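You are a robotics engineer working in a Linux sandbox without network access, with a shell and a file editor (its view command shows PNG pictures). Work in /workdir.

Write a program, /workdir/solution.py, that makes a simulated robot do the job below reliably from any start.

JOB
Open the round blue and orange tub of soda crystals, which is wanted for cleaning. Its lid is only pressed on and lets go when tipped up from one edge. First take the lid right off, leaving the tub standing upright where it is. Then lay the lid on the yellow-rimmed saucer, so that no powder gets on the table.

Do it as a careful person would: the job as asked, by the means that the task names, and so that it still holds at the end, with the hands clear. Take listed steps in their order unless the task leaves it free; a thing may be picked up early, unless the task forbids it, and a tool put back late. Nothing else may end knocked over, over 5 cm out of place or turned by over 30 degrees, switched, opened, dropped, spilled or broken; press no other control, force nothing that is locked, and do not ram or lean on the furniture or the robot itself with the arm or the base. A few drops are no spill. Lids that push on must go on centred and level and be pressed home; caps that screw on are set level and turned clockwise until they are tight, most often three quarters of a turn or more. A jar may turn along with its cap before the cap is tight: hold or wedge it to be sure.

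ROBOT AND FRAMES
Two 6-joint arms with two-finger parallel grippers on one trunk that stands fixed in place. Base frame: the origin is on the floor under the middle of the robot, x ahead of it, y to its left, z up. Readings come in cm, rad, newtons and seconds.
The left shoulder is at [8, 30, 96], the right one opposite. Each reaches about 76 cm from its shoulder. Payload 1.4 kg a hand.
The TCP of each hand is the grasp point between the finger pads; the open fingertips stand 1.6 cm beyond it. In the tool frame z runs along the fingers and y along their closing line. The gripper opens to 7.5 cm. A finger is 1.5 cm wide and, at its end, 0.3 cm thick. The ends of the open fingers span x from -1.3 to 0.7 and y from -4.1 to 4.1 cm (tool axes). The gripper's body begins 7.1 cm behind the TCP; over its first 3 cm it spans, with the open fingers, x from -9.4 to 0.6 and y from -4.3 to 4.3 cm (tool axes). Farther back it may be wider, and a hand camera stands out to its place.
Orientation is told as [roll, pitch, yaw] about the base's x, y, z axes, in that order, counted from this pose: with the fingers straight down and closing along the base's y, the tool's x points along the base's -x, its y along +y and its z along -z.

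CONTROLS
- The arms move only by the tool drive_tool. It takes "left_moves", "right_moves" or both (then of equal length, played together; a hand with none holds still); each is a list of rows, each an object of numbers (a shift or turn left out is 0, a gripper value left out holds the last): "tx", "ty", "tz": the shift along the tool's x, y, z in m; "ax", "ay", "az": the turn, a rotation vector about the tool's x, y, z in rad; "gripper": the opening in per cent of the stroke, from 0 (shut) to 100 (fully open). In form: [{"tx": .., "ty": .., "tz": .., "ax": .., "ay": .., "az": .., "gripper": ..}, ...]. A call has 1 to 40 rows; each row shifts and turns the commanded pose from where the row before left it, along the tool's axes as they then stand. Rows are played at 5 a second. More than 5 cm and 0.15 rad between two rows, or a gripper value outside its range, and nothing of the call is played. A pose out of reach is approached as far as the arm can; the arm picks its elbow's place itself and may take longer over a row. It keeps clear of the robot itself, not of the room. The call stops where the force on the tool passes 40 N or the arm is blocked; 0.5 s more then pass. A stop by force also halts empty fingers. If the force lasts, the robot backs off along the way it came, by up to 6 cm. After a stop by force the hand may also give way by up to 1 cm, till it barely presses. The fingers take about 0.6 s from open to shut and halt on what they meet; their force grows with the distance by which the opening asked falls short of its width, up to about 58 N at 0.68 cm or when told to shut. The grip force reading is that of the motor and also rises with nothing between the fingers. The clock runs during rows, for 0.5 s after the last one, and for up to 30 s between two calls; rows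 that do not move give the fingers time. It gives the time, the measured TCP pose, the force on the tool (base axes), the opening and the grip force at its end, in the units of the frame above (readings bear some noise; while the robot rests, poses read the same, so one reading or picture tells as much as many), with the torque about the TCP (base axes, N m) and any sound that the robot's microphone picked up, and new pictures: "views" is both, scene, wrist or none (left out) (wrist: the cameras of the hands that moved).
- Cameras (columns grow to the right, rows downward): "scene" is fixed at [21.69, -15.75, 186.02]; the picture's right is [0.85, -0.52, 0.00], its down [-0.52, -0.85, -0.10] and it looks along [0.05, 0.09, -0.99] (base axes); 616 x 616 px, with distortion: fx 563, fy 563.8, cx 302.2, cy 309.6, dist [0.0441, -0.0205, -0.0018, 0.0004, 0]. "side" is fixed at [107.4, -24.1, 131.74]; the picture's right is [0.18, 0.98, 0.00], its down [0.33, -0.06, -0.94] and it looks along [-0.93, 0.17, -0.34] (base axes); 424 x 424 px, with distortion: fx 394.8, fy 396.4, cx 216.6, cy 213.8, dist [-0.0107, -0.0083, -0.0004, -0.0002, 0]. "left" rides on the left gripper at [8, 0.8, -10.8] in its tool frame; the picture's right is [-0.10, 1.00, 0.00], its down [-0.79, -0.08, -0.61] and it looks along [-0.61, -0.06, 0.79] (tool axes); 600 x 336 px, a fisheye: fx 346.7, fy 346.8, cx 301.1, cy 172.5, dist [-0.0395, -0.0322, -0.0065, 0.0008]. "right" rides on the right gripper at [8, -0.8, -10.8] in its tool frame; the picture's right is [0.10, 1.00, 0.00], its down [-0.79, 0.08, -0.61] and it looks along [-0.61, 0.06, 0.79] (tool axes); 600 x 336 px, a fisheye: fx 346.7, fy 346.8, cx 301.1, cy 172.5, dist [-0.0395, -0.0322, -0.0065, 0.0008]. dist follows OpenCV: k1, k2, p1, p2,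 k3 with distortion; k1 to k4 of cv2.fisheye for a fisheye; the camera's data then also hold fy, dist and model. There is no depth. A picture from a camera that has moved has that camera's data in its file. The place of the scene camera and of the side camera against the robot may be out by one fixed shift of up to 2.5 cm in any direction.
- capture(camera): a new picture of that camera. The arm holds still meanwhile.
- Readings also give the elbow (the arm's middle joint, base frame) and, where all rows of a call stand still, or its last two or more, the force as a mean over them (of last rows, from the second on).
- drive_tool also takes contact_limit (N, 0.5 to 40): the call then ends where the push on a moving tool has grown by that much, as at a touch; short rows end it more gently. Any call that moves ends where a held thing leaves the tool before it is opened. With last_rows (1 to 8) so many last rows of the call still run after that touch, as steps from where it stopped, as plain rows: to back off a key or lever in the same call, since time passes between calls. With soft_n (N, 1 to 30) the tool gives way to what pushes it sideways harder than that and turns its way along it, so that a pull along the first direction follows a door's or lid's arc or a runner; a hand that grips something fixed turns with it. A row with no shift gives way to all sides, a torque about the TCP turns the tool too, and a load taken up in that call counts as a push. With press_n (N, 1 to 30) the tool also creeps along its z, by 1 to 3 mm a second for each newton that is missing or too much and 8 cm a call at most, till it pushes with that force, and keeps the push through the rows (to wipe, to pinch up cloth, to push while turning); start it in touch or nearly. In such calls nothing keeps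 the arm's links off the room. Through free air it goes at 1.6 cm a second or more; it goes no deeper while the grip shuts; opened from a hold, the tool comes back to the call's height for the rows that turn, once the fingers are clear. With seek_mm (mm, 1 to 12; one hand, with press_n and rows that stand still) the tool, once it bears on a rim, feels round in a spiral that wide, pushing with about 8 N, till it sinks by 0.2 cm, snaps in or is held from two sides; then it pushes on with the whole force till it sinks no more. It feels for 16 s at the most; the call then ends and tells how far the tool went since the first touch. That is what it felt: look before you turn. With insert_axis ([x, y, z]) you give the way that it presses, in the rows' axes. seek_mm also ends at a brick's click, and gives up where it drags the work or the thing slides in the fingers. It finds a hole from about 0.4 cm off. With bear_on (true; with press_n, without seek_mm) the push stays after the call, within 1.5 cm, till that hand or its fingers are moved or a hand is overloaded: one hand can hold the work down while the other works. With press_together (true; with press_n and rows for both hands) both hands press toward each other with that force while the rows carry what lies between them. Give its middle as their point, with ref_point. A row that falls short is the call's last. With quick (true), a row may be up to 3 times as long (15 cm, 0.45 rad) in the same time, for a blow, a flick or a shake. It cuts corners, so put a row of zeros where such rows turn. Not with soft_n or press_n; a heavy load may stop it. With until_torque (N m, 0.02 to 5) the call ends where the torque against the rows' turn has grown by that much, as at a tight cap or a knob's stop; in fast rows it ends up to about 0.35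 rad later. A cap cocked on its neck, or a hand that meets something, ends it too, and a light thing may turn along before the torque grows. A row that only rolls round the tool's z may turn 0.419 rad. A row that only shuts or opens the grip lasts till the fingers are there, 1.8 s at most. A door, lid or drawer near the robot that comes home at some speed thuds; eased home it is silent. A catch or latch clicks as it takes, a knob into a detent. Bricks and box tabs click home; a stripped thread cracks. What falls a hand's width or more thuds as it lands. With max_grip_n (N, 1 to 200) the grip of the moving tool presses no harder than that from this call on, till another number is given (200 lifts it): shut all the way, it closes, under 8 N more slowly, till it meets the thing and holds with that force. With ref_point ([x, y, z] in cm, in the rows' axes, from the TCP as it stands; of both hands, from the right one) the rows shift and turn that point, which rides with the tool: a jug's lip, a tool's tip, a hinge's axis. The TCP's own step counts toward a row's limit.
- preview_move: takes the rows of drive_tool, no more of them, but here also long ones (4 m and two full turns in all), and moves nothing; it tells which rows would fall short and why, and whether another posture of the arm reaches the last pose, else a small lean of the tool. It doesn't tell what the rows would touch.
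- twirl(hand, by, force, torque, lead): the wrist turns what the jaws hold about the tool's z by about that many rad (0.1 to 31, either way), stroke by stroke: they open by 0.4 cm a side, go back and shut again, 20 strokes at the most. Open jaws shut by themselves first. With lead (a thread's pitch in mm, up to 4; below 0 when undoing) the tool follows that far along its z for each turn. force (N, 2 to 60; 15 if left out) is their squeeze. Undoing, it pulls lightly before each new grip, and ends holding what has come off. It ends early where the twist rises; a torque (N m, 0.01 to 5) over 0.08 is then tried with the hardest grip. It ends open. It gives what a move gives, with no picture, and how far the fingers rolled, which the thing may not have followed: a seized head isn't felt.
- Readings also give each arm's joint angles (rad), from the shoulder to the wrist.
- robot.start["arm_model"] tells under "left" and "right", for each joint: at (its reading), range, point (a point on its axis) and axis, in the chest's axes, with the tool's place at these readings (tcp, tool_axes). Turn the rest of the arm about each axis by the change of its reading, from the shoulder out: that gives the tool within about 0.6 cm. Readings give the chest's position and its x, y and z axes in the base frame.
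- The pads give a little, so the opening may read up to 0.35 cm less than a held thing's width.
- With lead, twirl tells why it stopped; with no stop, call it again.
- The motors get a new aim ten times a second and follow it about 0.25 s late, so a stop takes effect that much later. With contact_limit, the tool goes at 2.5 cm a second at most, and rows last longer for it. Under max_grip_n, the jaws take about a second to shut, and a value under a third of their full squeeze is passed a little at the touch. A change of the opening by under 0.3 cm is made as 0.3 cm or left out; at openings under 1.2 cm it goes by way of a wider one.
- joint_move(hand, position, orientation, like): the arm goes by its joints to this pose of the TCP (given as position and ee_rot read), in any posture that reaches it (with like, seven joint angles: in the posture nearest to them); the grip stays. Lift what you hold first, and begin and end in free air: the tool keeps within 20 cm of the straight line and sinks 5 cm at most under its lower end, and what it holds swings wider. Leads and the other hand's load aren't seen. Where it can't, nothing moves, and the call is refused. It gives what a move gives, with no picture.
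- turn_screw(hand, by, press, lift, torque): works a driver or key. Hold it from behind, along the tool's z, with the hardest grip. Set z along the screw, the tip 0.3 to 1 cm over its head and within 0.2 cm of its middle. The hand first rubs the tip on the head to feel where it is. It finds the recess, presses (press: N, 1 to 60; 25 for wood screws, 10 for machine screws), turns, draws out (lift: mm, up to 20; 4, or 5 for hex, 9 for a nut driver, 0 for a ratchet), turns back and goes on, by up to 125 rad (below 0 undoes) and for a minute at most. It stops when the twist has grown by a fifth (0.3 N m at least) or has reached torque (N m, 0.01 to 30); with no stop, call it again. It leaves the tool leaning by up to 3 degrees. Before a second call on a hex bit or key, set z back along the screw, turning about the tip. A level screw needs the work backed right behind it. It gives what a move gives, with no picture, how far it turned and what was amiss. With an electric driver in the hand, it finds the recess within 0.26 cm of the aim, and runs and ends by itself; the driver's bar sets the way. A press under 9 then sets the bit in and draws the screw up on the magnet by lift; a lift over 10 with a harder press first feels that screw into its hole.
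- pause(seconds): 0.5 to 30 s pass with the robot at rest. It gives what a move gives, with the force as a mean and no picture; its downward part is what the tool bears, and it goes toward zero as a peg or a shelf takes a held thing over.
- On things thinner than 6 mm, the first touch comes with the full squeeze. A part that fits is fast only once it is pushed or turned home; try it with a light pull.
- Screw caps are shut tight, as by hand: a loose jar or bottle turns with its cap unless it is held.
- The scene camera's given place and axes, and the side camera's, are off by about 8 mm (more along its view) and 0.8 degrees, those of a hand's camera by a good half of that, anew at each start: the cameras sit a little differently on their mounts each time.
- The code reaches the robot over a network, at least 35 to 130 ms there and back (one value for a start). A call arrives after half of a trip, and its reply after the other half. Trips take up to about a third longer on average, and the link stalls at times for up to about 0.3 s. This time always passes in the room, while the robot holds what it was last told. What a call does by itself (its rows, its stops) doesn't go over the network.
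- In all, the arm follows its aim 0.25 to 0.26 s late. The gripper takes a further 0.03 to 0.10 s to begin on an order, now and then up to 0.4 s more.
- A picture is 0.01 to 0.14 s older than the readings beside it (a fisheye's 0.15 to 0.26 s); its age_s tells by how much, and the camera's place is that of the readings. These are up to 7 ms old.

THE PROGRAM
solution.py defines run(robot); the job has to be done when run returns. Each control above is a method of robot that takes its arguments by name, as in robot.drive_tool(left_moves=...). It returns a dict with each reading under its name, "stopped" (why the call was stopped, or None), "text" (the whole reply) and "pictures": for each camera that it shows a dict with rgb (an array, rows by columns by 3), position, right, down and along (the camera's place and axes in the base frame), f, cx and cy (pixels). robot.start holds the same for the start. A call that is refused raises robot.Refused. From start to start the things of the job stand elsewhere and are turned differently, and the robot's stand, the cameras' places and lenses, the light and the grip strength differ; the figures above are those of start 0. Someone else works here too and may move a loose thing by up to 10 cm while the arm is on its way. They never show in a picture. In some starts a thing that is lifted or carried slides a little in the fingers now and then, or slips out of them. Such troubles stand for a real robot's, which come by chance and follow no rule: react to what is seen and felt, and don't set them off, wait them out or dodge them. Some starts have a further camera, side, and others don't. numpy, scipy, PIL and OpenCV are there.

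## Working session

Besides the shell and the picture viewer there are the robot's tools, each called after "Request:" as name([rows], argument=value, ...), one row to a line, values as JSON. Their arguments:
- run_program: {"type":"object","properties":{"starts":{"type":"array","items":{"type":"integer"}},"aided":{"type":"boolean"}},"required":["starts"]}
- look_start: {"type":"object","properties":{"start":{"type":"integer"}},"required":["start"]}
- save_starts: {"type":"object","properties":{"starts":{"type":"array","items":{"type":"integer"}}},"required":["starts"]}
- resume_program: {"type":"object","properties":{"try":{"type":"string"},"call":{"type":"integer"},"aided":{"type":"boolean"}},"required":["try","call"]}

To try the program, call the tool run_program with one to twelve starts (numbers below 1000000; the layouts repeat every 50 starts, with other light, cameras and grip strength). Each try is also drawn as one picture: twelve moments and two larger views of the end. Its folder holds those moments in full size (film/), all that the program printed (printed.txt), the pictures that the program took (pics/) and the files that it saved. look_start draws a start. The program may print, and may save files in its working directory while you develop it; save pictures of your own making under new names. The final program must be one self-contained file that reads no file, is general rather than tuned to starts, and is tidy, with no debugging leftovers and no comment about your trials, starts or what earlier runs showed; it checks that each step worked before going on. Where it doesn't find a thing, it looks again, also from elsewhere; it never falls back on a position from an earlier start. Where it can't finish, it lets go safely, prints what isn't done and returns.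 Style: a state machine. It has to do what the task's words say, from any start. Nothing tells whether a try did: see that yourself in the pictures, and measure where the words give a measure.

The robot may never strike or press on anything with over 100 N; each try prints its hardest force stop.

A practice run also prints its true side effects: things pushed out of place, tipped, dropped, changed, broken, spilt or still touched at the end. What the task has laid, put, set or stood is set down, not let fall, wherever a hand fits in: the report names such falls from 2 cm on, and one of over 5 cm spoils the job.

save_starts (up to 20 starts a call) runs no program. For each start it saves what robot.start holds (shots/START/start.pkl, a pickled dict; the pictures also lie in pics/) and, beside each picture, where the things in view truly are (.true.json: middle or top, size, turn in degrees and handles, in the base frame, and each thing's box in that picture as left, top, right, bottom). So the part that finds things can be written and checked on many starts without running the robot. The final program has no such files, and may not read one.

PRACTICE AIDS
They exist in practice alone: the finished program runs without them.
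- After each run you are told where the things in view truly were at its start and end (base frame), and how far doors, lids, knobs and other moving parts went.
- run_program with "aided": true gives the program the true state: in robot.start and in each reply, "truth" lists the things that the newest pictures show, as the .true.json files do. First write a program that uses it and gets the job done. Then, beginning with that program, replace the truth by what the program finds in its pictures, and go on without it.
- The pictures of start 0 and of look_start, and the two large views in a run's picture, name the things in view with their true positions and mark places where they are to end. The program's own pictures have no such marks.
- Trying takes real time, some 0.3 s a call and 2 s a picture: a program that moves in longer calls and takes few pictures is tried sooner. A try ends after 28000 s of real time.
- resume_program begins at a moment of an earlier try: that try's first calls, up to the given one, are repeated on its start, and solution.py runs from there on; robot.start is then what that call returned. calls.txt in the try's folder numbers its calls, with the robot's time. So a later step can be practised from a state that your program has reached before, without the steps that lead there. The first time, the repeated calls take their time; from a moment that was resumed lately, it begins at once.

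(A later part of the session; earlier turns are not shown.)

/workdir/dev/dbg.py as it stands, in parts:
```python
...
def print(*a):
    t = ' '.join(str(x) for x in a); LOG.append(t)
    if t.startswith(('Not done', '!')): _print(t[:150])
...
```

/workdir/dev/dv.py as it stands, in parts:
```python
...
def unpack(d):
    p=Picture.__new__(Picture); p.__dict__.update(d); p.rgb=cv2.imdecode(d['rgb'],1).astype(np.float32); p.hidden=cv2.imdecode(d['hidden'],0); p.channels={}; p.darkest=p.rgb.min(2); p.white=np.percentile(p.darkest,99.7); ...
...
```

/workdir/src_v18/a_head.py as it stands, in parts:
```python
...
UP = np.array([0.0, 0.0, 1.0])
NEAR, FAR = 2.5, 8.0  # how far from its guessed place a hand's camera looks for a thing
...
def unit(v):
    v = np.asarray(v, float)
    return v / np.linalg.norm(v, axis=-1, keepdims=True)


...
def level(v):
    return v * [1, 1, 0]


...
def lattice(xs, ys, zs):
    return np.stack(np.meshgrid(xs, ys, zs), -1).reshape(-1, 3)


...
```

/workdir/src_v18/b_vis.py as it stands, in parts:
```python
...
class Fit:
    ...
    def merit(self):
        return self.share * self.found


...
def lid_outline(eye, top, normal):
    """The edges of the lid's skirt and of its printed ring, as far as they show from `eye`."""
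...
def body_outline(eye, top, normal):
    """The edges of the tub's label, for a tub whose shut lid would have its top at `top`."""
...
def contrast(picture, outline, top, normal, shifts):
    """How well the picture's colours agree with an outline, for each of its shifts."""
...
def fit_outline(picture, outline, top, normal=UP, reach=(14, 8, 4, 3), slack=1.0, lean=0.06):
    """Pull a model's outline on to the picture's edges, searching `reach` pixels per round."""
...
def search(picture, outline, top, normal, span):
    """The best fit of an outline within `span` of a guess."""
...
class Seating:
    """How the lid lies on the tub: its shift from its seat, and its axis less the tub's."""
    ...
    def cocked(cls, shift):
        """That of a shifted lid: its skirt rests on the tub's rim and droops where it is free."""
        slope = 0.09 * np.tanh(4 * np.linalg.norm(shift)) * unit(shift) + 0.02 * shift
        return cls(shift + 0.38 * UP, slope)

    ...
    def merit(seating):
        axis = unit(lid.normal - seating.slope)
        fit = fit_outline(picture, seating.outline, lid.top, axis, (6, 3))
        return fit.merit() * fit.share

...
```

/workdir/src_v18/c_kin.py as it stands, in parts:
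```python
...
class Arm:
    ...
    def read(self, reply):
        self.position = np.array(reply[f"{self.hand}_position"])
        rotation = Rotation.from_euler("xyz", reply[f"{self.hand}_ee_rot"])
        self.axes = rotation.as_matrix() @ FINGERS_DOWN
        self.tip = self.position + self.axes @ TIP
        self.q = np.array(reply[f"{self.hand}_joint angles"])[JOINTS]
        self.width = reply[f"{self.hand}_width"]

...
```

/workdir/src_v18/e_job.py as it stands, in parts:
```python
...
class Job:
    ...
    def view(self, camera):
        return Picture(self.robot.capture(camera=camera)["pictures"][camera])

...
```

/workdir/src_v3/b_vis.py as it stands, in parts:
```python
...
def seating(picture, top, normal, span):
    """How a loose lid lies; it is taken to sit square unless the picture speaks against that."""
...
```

```bash
cd /workdir; cat > dev/t114.py <<'E'
exec(open('/workdir/dev/dv.py').read())
from multiprocessing import Pool
D=[d for d in pickle.load(open('/workdir/dev/askew.pkl','rb'))]
Seating.outline=lambda seat,eye,top,normal: lid_outline(eye,top,unit(normal+seat.slope))+body_outline(eye,top-seat.shift,normal)
def mend(picture,seating,top,normal,R):
    line=np.arange(-R,R+.1,0.25); shifts=seating.shift+lattice(line,line,[0])
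    best=shifts[contrast(picture,body_outline,top,normal,-shifts).argmax()]
    return max(seating,Seating.cocked(level(best)),key=lambda s:fit_outline(picture,s.outline,top,normal).merit())
def job(d):
    p=unpack(d['pic']); view=d['fit'][0]-p.position
    if -view[2]<7: return None
    a=unit(level(view)); ax=np.array([a,np.cross(UP,a)]); o=[]
    for extra in (0,1.5):
        seat=Seating.cocked(level(d['seat'])+extra*unit(level(d['seat'])))
        f=search(p,seat.outline,d['guess'],d['normal'],FAR)
        o+=[ax@(seat.shift-d['true'])]+[ax@(mend(p,seat,f.top,f.normal,R).shift-d['true']) for R in(2,3)]+[[f.share,np.linalg.norm(f.top-d['fit'][0])]]
    return d['run'],d['n'],ax@d['true'],np.array(o)
if __name__=='__main__':
    np.set_printoptions(precision=1)
    with Pool(2) as P: R=[r for r in P.map(job,D,1) if r]
    E=np.array([r[3] for r in R])
    for k in range(8):
        print(k, np.percentile(np.linalg.norm(E[:,k],axis=1),[50,75,90,100]).round(2).tolist() if k%4<3 else ('share',np.percentile(E[:,k,0],[0,10,50]).round(2).tolist(),'move',np.percentile(E[:,k,1],[50,90,100]).round(2).tolist()))
    for r in sorted(R,key=lambda r:-abs(r[3][[1,5]]).max())[:9]: print(*r[:3],*r[3][[0,1,2,5,6]])
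E
OMP_NUM_THREADS=1 timeout 550 python3 dev/t114.py
```

```text
0 [0.53, 0.65, 0.81, 3.94]
1 [0.41, 0.58, 0.81, 3.94]
2 [0.41, 0.58, 0.81, 1.44]
3 ('share', [0.63, 0.76, 0.85], 'move', [0.14, 0.44, 0.56])
4 [1.98, 2.07, 2.3, 5.44]
5 [0.69, 1.98, 2.58, 5.44]
6 [0.69, 1.97, 2.3, 5.44]
7 ('share', [0.61, 0.68, 0.81], 'move', [0.04, 2.04, 2.37])
064_start2233 89 [-0.4  0.4] [-1.3  3.7] [-1.3  3.7] [-0.2  1. ] [-1.9  5.1] [-1.9  5.1]
064_start2233 91 [-0.4  0.4] [-1.2  3.7] [-1.2  3.7] [-0.2  1. ] [0.5 4.9] [-1.8  5.1]
064_start2233 87 [0.3 0.5] [3.3 2.1] [3.3 2.1] [1.2 0.3] [4.5 3. ] [4.5 3. ]
059_start94 60 [-0.2  1.9] [0.2 0.3] [0.2 0.3] [0.2 0.3] [2.7 2.3] [0.3 1.8]
064_start2354 98 [ 2.5 -1. ] [ 0.9 -0.1] [ 0.6 -0. ] [ 0.6 -0. ] [ 2.4 -0.3] [ 2.4 -0.3]
063_start2165 66 [ 2.5 -0.3] [ 0.7 -0.3] [ 0.7 -0.3] [ 0.7 -0.3] [ 2.1 -0.5] [ 2.1 -0.5]
063_start2165 64 [ 2.5 -0.3] [ 0.7 -0.3] [ 0.7 -0.3] [ 0.7 -0.3] [ 2.1 -0.5] [ 2.1 -0.5]
064_start2396 81 [ 2.7 -0.3] [0.5 0.2] [0.5 0.2] [0.5 0.2] [2.  0.1] [2.  0.1]
064_start2396 83 [ 2.7 -0.2] [0.5 0.2] [0.5 0.2] [0.5 0.2] [2.  0.2] [2.  0.2]
```

```bash
cd /workdir; ls; wc -l src/*.py solution.py; cat mk.sh; ls runs | tail -5
```

```text
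__pycache__
dev
final_v13.py
final_v18.py
mk.sh
mont.py
pics
pl.sh
pl2.sh
runs
sheet.py
shots
show.py
solution.py
src
src_old1
src_v1
src_v10
src_v11
src_v12
src_v13
src_v14
src_v15
src_v16
src_v17
src_v18
src_v2
src_v3
src_v4
src_v5
src_v6
src_v7
src_v8
src_v9
start0
tab.py
v
   122 src/a_head.py
   393 src/b_vis.py
   270 src/c_kin.py
   256 src/d_plan.py
   489 src/e_job.py
  1530 solution.py
  3060 total
#!/bin/sh
# mk.sh [extra files]: build solution.py; no extras = the final form
cd /workdir && cat src/a_head.py src/b_vis.py src/c_kin.py src/d_plan.py src/e_job.py "$@" > solution.py && python3 -m py_compile solution.py && wc -l solution.py
069_start5011
070_start5003
070_start5008
071_start5008
072_start5008
```

```bash
cd /workdir; cat src/a_head.py src/b_vis.py
```

```text
"""Open the tub of soda crystals and lay its lid on the saucer.

The tub is wider than a gripper opens, and a hand on the lid only holds the lid shut. So
both hands clamp the tub's wall between their fingertips, and one of them opens its jaws
under the lid's skirt: the lower finger stays on the wall while the upper one tips the lid
up. One hand then pinches the rim of the loose lid, draws it out far enough for a deep grip,
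carries it over and lays it down. The fixed cameras give the layout, and the hands' cameras
place each thing in the readings of their own soft arm.

Lengths are in cm, angles in rad, forces in N.
"""
from collections import namedtuple
from contextlib import suppress
from dataclasses import dataclass, replace

import cv2
import numpy as np
from scipy.ndimage import map_coordinates
from scipy.optimize import least_squares
from scipy.spatial.transform import Rotation

# The things. Heights on the tub count from the top of its lid.
LID_RADIUS, LID_HEIGHT = 5.9, 0.88
LOOSE_RISE = 0.13  # a loose lid lies this much higher than one that is pressed on
RING_INNER, RING_OUTER, RING_DEPTH = 4.3, 4.95, 0.14  # the blue ring printed on the lid
TUB_HEIGHT, TUB_TOP_RADIUS, TUB_FOOT_RADIUS = 11.1, 5.53, 4.99
LABEL_TOP, LABEL_BOTTOM = 1.47, 10.77
SAUCER_RADIUS, SAUCER_HEIGHT = 7.0, 1.9

# The robot.
HANDS = ("left", "right")
JOINTS = [0, 1, 3, 4, 5, 6]
STIFFNESS = np.array([80.0, 80.0, 80.0, 15.0, 15.0, 15.0])  # N m / rad
FRICTION_LAG = np.array([4, 11, 7, 7, 6, 4]) / 1000  # how far a moving joint trails its aim
LEAST_BEND = 0.15  # an elbow that is straighter than this does not follow its aim
STROKE = 7.5
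TIP = np.array([-0.15, 0.0, 1.55])  # middle of the fingers' ends, tool axes
TIP_HALF_WIDTH = 0.6
# A finger's outline in the hand camera's view, tool axes, y counted from its pad.
FINGER = np.array([[0.6, 2.24, -5.0], [0.6, 1.55, -3.3], [0.6, 0.76, -1.5], [0.6, 0.26, 1.1],
                   [0.47, 0.15, 1.53], [0.47, 0.0, 1.53], [-0.79, 0.0, 1.3], [-2.55, 0.0, -1.0],
                   [-3.78, 0.0, -3.0]])
# Balls (tool axes, radius) that stand for the fingertips, the camera, the motor and the body.
HULL = np.array([[*TIP, 1], [8, 0, -10.8, 2.4], [-4.4, 0, -13, 3], [-4.4, 0, -18, 3]]
                + [[x, y, z, 0.3] for x in (0.4, -9.2) for y in (-4, 4) for z in (-7.3, -10)])
# The outline of a lid that is pinched by its rim, tool axes.
HELD_LID = np.array([[6.3 * np.sin(t), y, 4.5 + 6.3 * np.cos(t)]
                     for t in np.linspace(0, 2 * np.pi, 24) for y in (-0.9, 0.9)])
FINGERS_DOWN = np.diag([-1.0, 1.0, -1.0])
UP = np.array([0.0, 0.0, 1.0])

NEAR, FAR = 2.5, 8.0  # how far from its guessed place a hand's camera looks for a thing
MOST_MISMATCH = 4.5  # between where a hand's camera and where a fixed camera puts a thing
ASKEW = 1.3  # a lid that is shifted farther than this lies across the tub's rim
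SURVEY_HEIGHT = 95.0  # about the height at which the fixed cameras look for things
MOST_SETBACKS = 8


class Setback(Exception):
    """A step did not work out."""


# ---------------------------------------------------------------- geometry

def unit(v):
    v = np.asarray(v, float)
    return v / np.linalg.norm(v, axis=-1, keepdims=True)


def turn(vector):
    return cv2.Rodrigues(np.asarray(vector, float))[0]


def turn_vector(matrix):
    return Rotation.from_matrix(matrix).as_rotvec()


def heading(azimuth):
    return np.array([np.cos(azimuth), np.sin(azimuth), 0.0])


def azimuth_of(v):
    return np.arctan2(v[1], v[0])


def level(v):
    return v * [1, 1, 0]


def flat_distance(a, b):
    return float(np.hypot(a[0] - b[0], a[1] - b[1]))


def lattice(xs, ys, zs):
    return np.stack(np.meshgrid(xs, ys, zs), -1).reshape(-1, 3)


def spokes(normal, count):
    """Unit vectors all round the given normal."""
    a = unit(np.cross([0.0, 1.0, 0.0], normal))
    t = np.linspace(0, 2 * np.pi, count, endpoint=False)
    return np.outer(np.cos(t), a) + np.outer(np.sin(t), np.cross(normal, a))


def side_grip(azimuth, dip, side):
    """Tool axes with the fingers one above the other, dipping below the horizontal."""
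    z = heading(azimuth) * np.cos(dip) - UP * np.sin(dip)
    y = side * unit(UP - z * z[2])
    return np.column_stack([np.cross(y, z), y, z])


def level_grip(azimuth, dip):
    """Tool axes with the fingers side by side, dipping below the horizontal."""
    z, y = heading(azimuth) * np.cos(dip) - UP * np.sin(dip), heading(azimuth + np.pi / 2)
    return np.column_stack([np.cross(y, z), y, z])


def wall_radius(depth):
    """The tub's radius this far under the top of its lid."""
    return np.interp(depth, [0.4, TUB_HEIGHT], [TUB_TOP_RADIUS, TUB_FOOT_RADIUS])


# ---------------------------------------------------------------- seeing

class Picture:
    """A picture with its camera model; `hidden` marks pixels covered by the own fingers."""

    def __init__(self, data):
        self.rgb = np.asarray(data["rgb"], np.float32)
        self.position = np.array(data["position"], float)
        self.axes = np.array([data["right"], data["down"], data["along"]], float)
        self.focal = np.array([data["f"], data.get("fy", data["f"])])
        self.centre = np.array([data["cx"], data["cy"]])
        self.dist = np.r_[data.get("dist", []), np.zeros(5)]
        self.fisheye = data.get("model") == "fisheye"
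        self.darkest = self.rgb.min(2)
        self.white = np.percentile(self.darkest, 99.7)
        self.hidden = np.zeros(self.darkest.shape, np.uint8)
        self.channels = {}

    def project(self, points):
        x, y, z = np.moveaxis((np.asarray(points) - self.position) @ self.axes.T, -1, 0)
        d = self.dist
        if self.fisheye:
            r = np.hypot(x, y) + 1e-9
            t = np.minimum(np.arctan2(r, z), 1.2)
            k = t * np.polyval([d[3], d[2], d[1], d[0], 1.0], t * t) / r
            u, v = x * k, y * k
        else:
            x, y = (np.clip(a / np.maximum(z, 1e-3), -1.2, 1.2) for a in (x, y))
            r2 = x * x + y * y
            k = np.polyval([d[4], d[1], d[0], 1.0], r2)
            u = x * k + 2 * d[2] * x * y + d[3] * (r2 + 2 * x * x)
            v = y * k + d[2] * (r2 + 2 * y * y) + 2 * d[3] * x * y
        return np.stack([u, v], -1) * self.focal + self.centre

    def shows(self, pixels):
        height, width = self.hidden.shape
        inside = np.all((pixels > 2) & (pixels < [width - 3, height - 3]), axis=-1)
        return inside & (sample(self.hidden, pixels, 0) == 0)

    def channel(self, weights):
        if weights not in self.channels:
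            self.channels[weights] = cv2.GaussianBlur(self.rgb @ np.float32(weights), (0, 0), 0.7)
        return self.channels[weights]

    def hide(self, points):
        hull = cv2.convexHull(np.int32(self.project(points)))
        cv2.fillConvexPoly(self.hidden, hull, 1)
        cv2.polylines(self.hidden, [hull], True, 1, 7)


YELLOW, RED, GREEN, REDDISH = (0, 1, -1), (1, 0, 0), (0, 1, 0), (1.5, -1, -0.5)


def sample(image, pixels, order=1):
    return map_coordinates(image, [pixels[..., 1], pixels[..., 0]], order=order, mode="nearest")


@dataclass
class Disc:
    """A bright disc with a yellowish rim, as it appears on a level plane."""
    centre: np.ndarray
    radius: float
    score: float
    band: float  # how far the rim's colour reaches inward: high on the lid, nil on the saucer
    eye: np.ndarray

    @property
    def from_above(self):
        return unit(self.centre - self.eye)[2] < -0.75

    @property
    def lidness(self):
        """The lid is the disc with the wider band of colour and, seen from above, the smaller."""
        return self.band - 15 * self.radius * self.from_above

    def placed(self, radius):
        """Where its middle is if it really has this radius."""
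        return self.eye + (self.centre - self.eye) * radius / self.radius

    def at_height(self, height, radius):
        """Its middle if it lies at about this height; at a slant, its radius is the surer guide."""
        if self.from_above:
            radius = self.radius * (height - self.eye[2]) / (self.centre - self.eye)[2]
        return level(self.placed(radius)) + height * UP


def find_discs(picture, height, cell=0.25):
    """The discs in a picture, best first, from a plan view of the plane at this height."""
    xs, ys = np.arange(15, 105, cell), np.arange(-60, 60, cell)
    grid = np.stack(np.meshgrid(xs, ys, [height]), -1)[:, :, 0]
    pixels = picture.project(grid)
    seen = picture.shows(pixels).astype(np.float32)
    green, yellow = (sample(picture.channel(c), pixels) for c in (GREEN, YELLOW))
    darkest = sample(cv2.GaussianBlur(picture.darkest, (0, 0), 1.5), pixels)
    white = np.percentile(darkest[seen > 0], 99.7) if seen.any() else 255.0
    bright = np.clip((darkest - 0.72 * white) / (0.18 * white + 1), 0, 1) * seen
    gy, gx = np.gradient(green)
    soft = seen / (np.hypot(gx, gy) + 3)
    ridge = np.clip((yellow - cv2.GaussianBlur(yellow, (0, 0), 4)) / 8, -1, 1) * seen
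    size = int(8.5 / cell)
    ox, oy = np.meshgrid(*[np.arange(-size, size + 1) * cell] * 2)
    rho = np.hypot(ox, oy) + 1e-6

    def spread(image, kernel, total):
        return cv2.filter2D(np.float32(image), -1, np.float32(kernel / total.sum()),
                            borderType=cv2.BORDER_CONSTANT)

    radii = np.arange(5.0, 8.0, 0.125)
    middle = spread(bright, rho < 3.8, rho < 3.8)
    scores = []
    for radius in radii:
        ring, rim = (np.exp(-((rho - r) / cell) ** 2) for r in (radius, radius - 0.25))
        edge = -spread(gx * soft, ring * ox / rho, ring) - spread(gy * soft, ring * oy / rho, ring)
        scores.append((edge + 0.6 * spread(ridge, rim, rim)) * (0.3 + 0.7 * middle))
    scores = np.array(scores)
    best, discs = scores.max(0), []
    while best.max() > 0.5 and len(discs) < 4:
        row, col = np.unravel_index(best.argmax(), best.shape)
        centre, radius = grid[row, col], radii[scores[:, row, col].argmax()]
        rings = centre + spokes(UP, 48) * radius * np.array([0.4, 0.6, 0.89, 0.92])[:, None, None]
        tint = np.median(sample(picture.channel(YELLOW), picture.project(rings)), axis=1)
        discs.append(Disc(centre, radius, best.max(), tint[2:].mean() - tint[:2].mean(),
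                          picture.position))
        best[np.linalg.norm(grid - centre, axis=-1) < 8] = 0
    return discs


# Steps of colour round a centre: the colour, a radius with more of it and one with less.
LID_MARKS = ((YELLOW, 5.6, 4.62), (YELLOW, 5.6, 6.2), (YELLOW, 3.9, 4.62))
SAUCER_MARKS = ((YELLOW, 6.85, 7.5), (YELLOW, 6.85, 6.3), (GREEN, 6.7, 7.5))


def find_marks(picture, marks, guess, normal, span):
    """The place level with a guess where such marks show best, and how well, from 0 to 1."""
    line = np.arange(-span, span + 0.01, 0.2)
    places = guess + lattice(line, line, [0])
    steps = []
    for colour, *radii in marks:
        more, less = (picture.project(places[:, None] + r * spokes(normal, 36)) for r in radii)
        step = sample(picture.channel(colour), more) - sample(picture.channel(colour), less)
        steps.append(step / (np.abs(step) + 10) * picture.shows(more) * picture.shows(less))
    scores = np.mean(steps, axis=(0, 2))
    return places[scores.argmax()], scores.max()


def find_lid(picture, guess, normal, span):
    """Where a fixed camera shows the lid's rim and printed ring, level with a guess, or None."""
    lid, score = find_marks(picture, LID_MARKS, guess, normal, span)
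    return lid if score > 0.28 else None


def lid_stray(picture, saucer, height, normal=UP):
    """How far from the saucer's middle the lid shows, being at this height over it, or None."""
    lid = find_lid(picture, saucer + height * UP, normal, FAR)
    if lid is None:
        return None
    picture.hide(lid + (LID_RADIUS - 0.3) * spokes(normal, 24) - 0.3 * UP)
    saucer, score = find_marks(picture, SAUCER_MARKS, lid - height * UP, UP, 6.0)
    return level(lid - saucer) if score > 0.2 else None


@dataclass
class Fit:
    """A round thing: the middle of its top, its axis, and how much of its outline was found."""
    top: np.ndarray
    normal: np.ndarray
    found: int
    share: float

    def merit(self):
        return self.share * self.found


def circle_edge(centre, radius, normal, keep, inward, colour):
    """An outline: points, tangents, the way to the side with more of `colour`, and the colour."""
    rays = spokes(normal, len(keep))
    inner = inward[0] * -rays + inward[1] * normal
    return centre + radius * rays, np.cross(normal, rays), inner, keep, colour


def upright_edges(eye, top, normal, depths, radii, colour, sign):
    """The two sides of a standing round body as seen from `eye`."""
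    away = eye - top - normal * ((eye - top) @ normal)
    cosine = np.clip(radii / np.linalg.norm(away), 0, 0.99)[:, None]
    across = np.cross(normal, unit(away))
    edges = []
    for side in (1, -1):
        rays = cosine * unit(away) + side * np.sqrt(1 - cosine ** 2) * across
        points = top - np.outer(depths, normal) + radii[:, None] * rays
        edges.append((points, np.tile(normal, (len(depths), 1)), -sign * rays,
                      np.ones(len(depths), bool), colour))
    return edges


def lid_outline(eye, top, normal):
    """The edges of the lid's skirt and of its printed ring, as far as they show from `eye`."""
    facing, above = spokes(normal, 90) @ (eye - top), (eye - top) @ normal
    near, far = facing > LID_RADIUS + 1, facing < LID_RADIUS - 1
    upper = far & (above > 1.2) | near & (above < 0.2)
    depths, ring = np.linspace(0.2, 0.7, 4), top - RING_DEPTH * normal
    ring_shows = np.full(90, above > max(4, 0.27 * facing.max()))
    return [circle_edge(top - LID_HEIGHT * normal, LID_RADIUS, normal, near, (0, 1), YELLOW),
            circle_edge(top, LID_RADIUS, normal, upper, (0, -1), YELLOW),
            circle_edge(ring, RING_OUTER, normal, ring_shows, (-1, 0), YELLOW),
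            circle_edge(ring, RING_INNER, normal, ring_shows, (1, 0), YELLOW),
            *upright_edges(eye, top, normal, depths, np.full(4, LID_RADIUS), YELLOW, 1)]


def body_outline(eye, top, normal):
    """The edges of the tub's label, for a tub whose shut lid would have its top at `top`."""
    facing, above = spokes(normal, 90) @ (eye - top), (eye - top) @ normal
    near = facing > LID_RADIUS + 1.5
    depths = np.linspace(2.2 + 0.08 * max(above, 0), 9.8, 22)
    return [circle_edge(top - LABEL_TOP * normal, wall_radius(LABEL_TOP), normal,
                        near & (above < 0.45 * facing - 3), (0, 1), RED),
            circle_edge(top - LABEL_BOTTOM * normal, wall_radius(LABEL_BOTTOM), normal, near,
                        (0, -1), RED),
            *upright_edges(eye, top, normal, depths, wall_radius(depths), REDDISH, -1)]


def saucer_outline(eye, top, normal):
    return [circle_edge(top, SAUCER_RADIUS, normal, np.ones(90, bool), (1, 0), GREEN)]


def contrast(picture, outline, top, normal, shifts):
    """How well the picture's colours agree with an outline, for each of its shifts."""
    total = np.zeros(len(shifts))
    for points, _, inward, keep, colour in outline(picture.position, top, normal):
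        if keep.any():
            some = np.flatnonzero(keep)[::keep.sum() // 12 + 1]
            inner, outer = (picture.project(points[some] + side * inward[some] + shifts[:, None])
                            for side in (0.35, -0.35))
            image = picture.channel(colour)
            step = sample(image, inner, 0) - sample(image, outer, 0)
            agreement = np.tanh(step / 40) * (picture.shows(inner) & picture.shows(outer))
            total += agreement.mean(1) * keep.sum() ** 0.25
    return total


def candidates(picture, outline, top, normal, span):
    """The few places within `span` of a guess where an outline suits the picture best."""
    along = unit(top - picture.position)
    across = np.arange(-span, span + 0.01, 0.4)
    shifts = lattice(across, across, across[1::3]) @ np.vstack([spokes(along, 4)[:2], along])
    scores = contrast(picture, outline, top, normal, shifts)
    for _ in range(4):
        shift = shifts[scores.argmax()]
        scores[np.linalg.norm(shifts - shift, axis=1) < 2] = -np.inf
        yield top + shift


def fit_outline(picture, outline, top, normal=UP, reach=(14, 8, 4, 3), slack=1.0, lean=0.06):
    """Pull a model's outline on to the picture's edges, searching `reach` pixels per round."""
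    tilts = spokes(normal, 4)[:2]
    state = np.r_[top, 0.0, 0.0]

    def edges(x):
        return outline(picture.position, x[:3], unit(normal + x[3:] @ tilts))

    for span in reach:
        steps = np.arange(-span - 1.5, span + 1.51, 0.5)
        normals, hits, usable, visible = [], [], [], 0
        for points, tangents, inward, keep, colour in edges(state):
            pixels = picture.project(points)
            along = unit(picture.project(points + 0.02 * tangents) - pixels + 1e-9)
            out = along[:, ::-1] * [1, -1]
            inner = picture.project(points + 0.02 * inward) - pixels
            out *= np.where((out * inner).sum(1) > 0, -1, 1)[:, None]
            probes = pixels[:, None] + out[:, None] * steps[:, None]
            profile = sample(picture.channel(colour), probes)
            drop, offsets = profile[:, :-4] - profile[:, 4:], steps[2:-2]
            at = (drop * (1 - 0.4 * np.abs(offsets) / span))[:, 1:-1].argmax(1) + 1
            before, peak, after = (drop[np.arange(len(at)), at + k] for k in (-1, 0, 1))
            fine = np.clip(0.25 * (before - after) / np.minimum(before - 2 * peak + after, -1e-6),
                           -0.5, 0.5)
            hit = pixels + out * (offsets[at] + fine)[:, None]
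            keep = keep & picture.shows(pixels)
            glare = (peak <= 10) & (sample(picture.darkest, pixels) > 0.9 * picture.white)
            visible += keep @ np.where(glare, 0.3, 1.0)
            normals.append(out)
            hits.append(hit)
            usable.append(keep & picture.shows(hit) & (peak > 10))
        usable = np.concatenate(usable)
        if usable.sum() < 15:
            return Fit(state[:3], normal, 0, 0.0)
        normals, hits = np.vstack(normals)[usable], np.vstack(hits)[usable]

        def misfit(x):
            points = np.vstack([edge[0] for edge in edges(x)])[usable]
            return np.r_[((picture.project(points) - hits) * normals).sum(1),
                         (x[:3] - top) / slack, x[3:] / lean]

        result = least_squares(misfit, state, loss="cauchy", f_scale=max(0.7, span / 4),
                               x_scale=[1, 1, 1, 0.1, 0.1], max_nfev=12)
        state = result.x
    found = int((np.abs(result.fun[:-5]) < 1.5).sum())
    return Fit(state[:3], unit(normal + state[3:] @ tilts), found, found / visible)


def search(picture, outline, top, normal, span):
    """The best fit of an outline within `span` of a guess."""
    fits = [fit_outline(picture, outline, top, normal)] if span <= NEAR else []
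    places = candidates(picture, outline, top, normal, span)
    while len(fits) < 4 and not any(fit.share > 0.8 and fit.found > 30 for fit in fits):
        fits.append(fit_outline(picture, outline, next(places), normal))
    return max(fits, key=Fit.merit)


class Seating:
    """How the lid lies on the tub: its shift from its seat, and its axis less the tub's."""

    def __init__(self, shift=(0, 0, 0), slope=(0, 0, 0)):
        self.shift, self.slope = np.array(shift, float), np.array(slope, float)
        self.offset = np.linalg.norm(level(self.shift))
        self.askew = self.offset > ASKEW

    @classmethod
    def cocked(cls, shift):
        """That of a shifted lid: its skirt rests on the tub's rim and droops where it is free."""
        slope = 0.09 * np.tanh(4 * np.linalg.norm(shift)) * unit(shift) + 0.02 * shift
        return cls(shift + 0.38 * UP, slope)

    def overhang(self, ahead):
        """How far it is shifted toward a hand that comes this way."""
        return -self.shift @ ahead

    def recedes(self, ahead):
        """Whether it is shifted straight away from such a hand."""
        return self.overhang(ahead) < -0.85 * self.offset

    def droop(self, ahead):
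        """How far its edge toward such a hand lies below its middle."""
        return -LID_RADIUS * self.slope @ ahead

    def outline(self, eye, top, normal):
        body = [] if self.askew else body_outline(eye, top - self.shift, normal)
        return lid_outline(eye, top, unit(normal + self.slope)) + body


def read_seating(picture, top, normal):
    """How a loosened lid lies, as a close look from the side shows it."""
    square = Seating(LOOSE_RISE * UP)
    if search(picture, square.outline, top, normal, NEAR).share > 0.8:
        return square
    lid = search(picture, lid_outline, top, normal, NEAR)

    def merit(seating):
        axis = unit(lid.normal - seating.slope)
        fit = fit_outline(picture, seating.outline, lid.top, axis, (6, 3))
        return fit.merit() * fit.share

    cocked = [Seating.cocked(size * way) for size in (0.2, 0.6, 1.05) for way in spokes(UP, 12)]
    return max([square, Seating(), *cocked], key=merit)


def lid_rise(picture, body):
    """How far the skirt on the camera's side stands above its seat on this tub; nan if unseen."""
    rays = spokes(body.normal, 120)
    rays = rays[rays @ (picture.position - body.top) > LID_RADIUS + 3]
    rises = np.arange(-0.4, 3.0, 0.04)
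    skirt = body.top + LID_RADIUS * rays[:, None] + np.outer(rises - LID_HEIGHT, body.normal)
    pixels = picture.project(skirt)
    yellow = sample(picture.channel(YELLOW), pixels)
    yellow *= np.minimum.accumulate(picture.shows(pixels), axis=1)
    peak = yellow.max(1)
    strong = peak > max(25, 0.5 * peak.max())
    lowest = (yellow > 0.55 * peak[:, None]).argmax(1)
    return np.median(rises[lowest[strong]]) if strong.sum() > 4 else np.nan


def body_shift(picture, top, normal, way):
    """How far the tub's body has moved along this way from its given place."""
    grid = lattice(np.arange(-1.0, 4.0, 0.3), [-0.4, 0, 0.4], np.linspace(-0.5, 0.5, 5))
    shifts = grid @ [way, np.cross(UP, way), UP]
    return grid[contrast(picture, body_outline, top, normal, shifts).argmax(), 0]


def finger_match(picture, position, axes, width, shifts):
    """How well the fingers' outline lies on edges if the camera is shifted so (tool axes)."""
    steps = np.diff(FINGER, axis=0)
    counts = np.ceil(np.linalg.norm(steps, axis=1) * 1.5 + 1).astype(int)
    points = np.vstack([a + np.outer((np.arange(n) + 0.5) / n, step)
                        for a, step, n in zip(FINGER, steps, counts)]) + [0, width / 2, 0]
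    points, tangents = (np.vstack([v, v * [1, -1, 1]]) @ axes.T
                        for v in (points, np.repeat(unit(steps), counts, axis=0)))
    points = points + position
    along = unit(picture.project(points + 0.02 * tangents) - picture.project(points))
    pixels = picture.project(points - (shifts @ axes.T)[:, None])
    edge = 0.0
    for colour in (RED, GREEN):
        gy, gx = np.gradient(cv2.GaussianBlur(np.sqrt(picture.channel(colour)), (0, 0), 0.8))
        edge += np.abs(sample(gx, pixels) * along[:, 1] - sample(gy, pixels) * along[:, 0])
    return (edge / (edge + 0.6)).mean(1)
```

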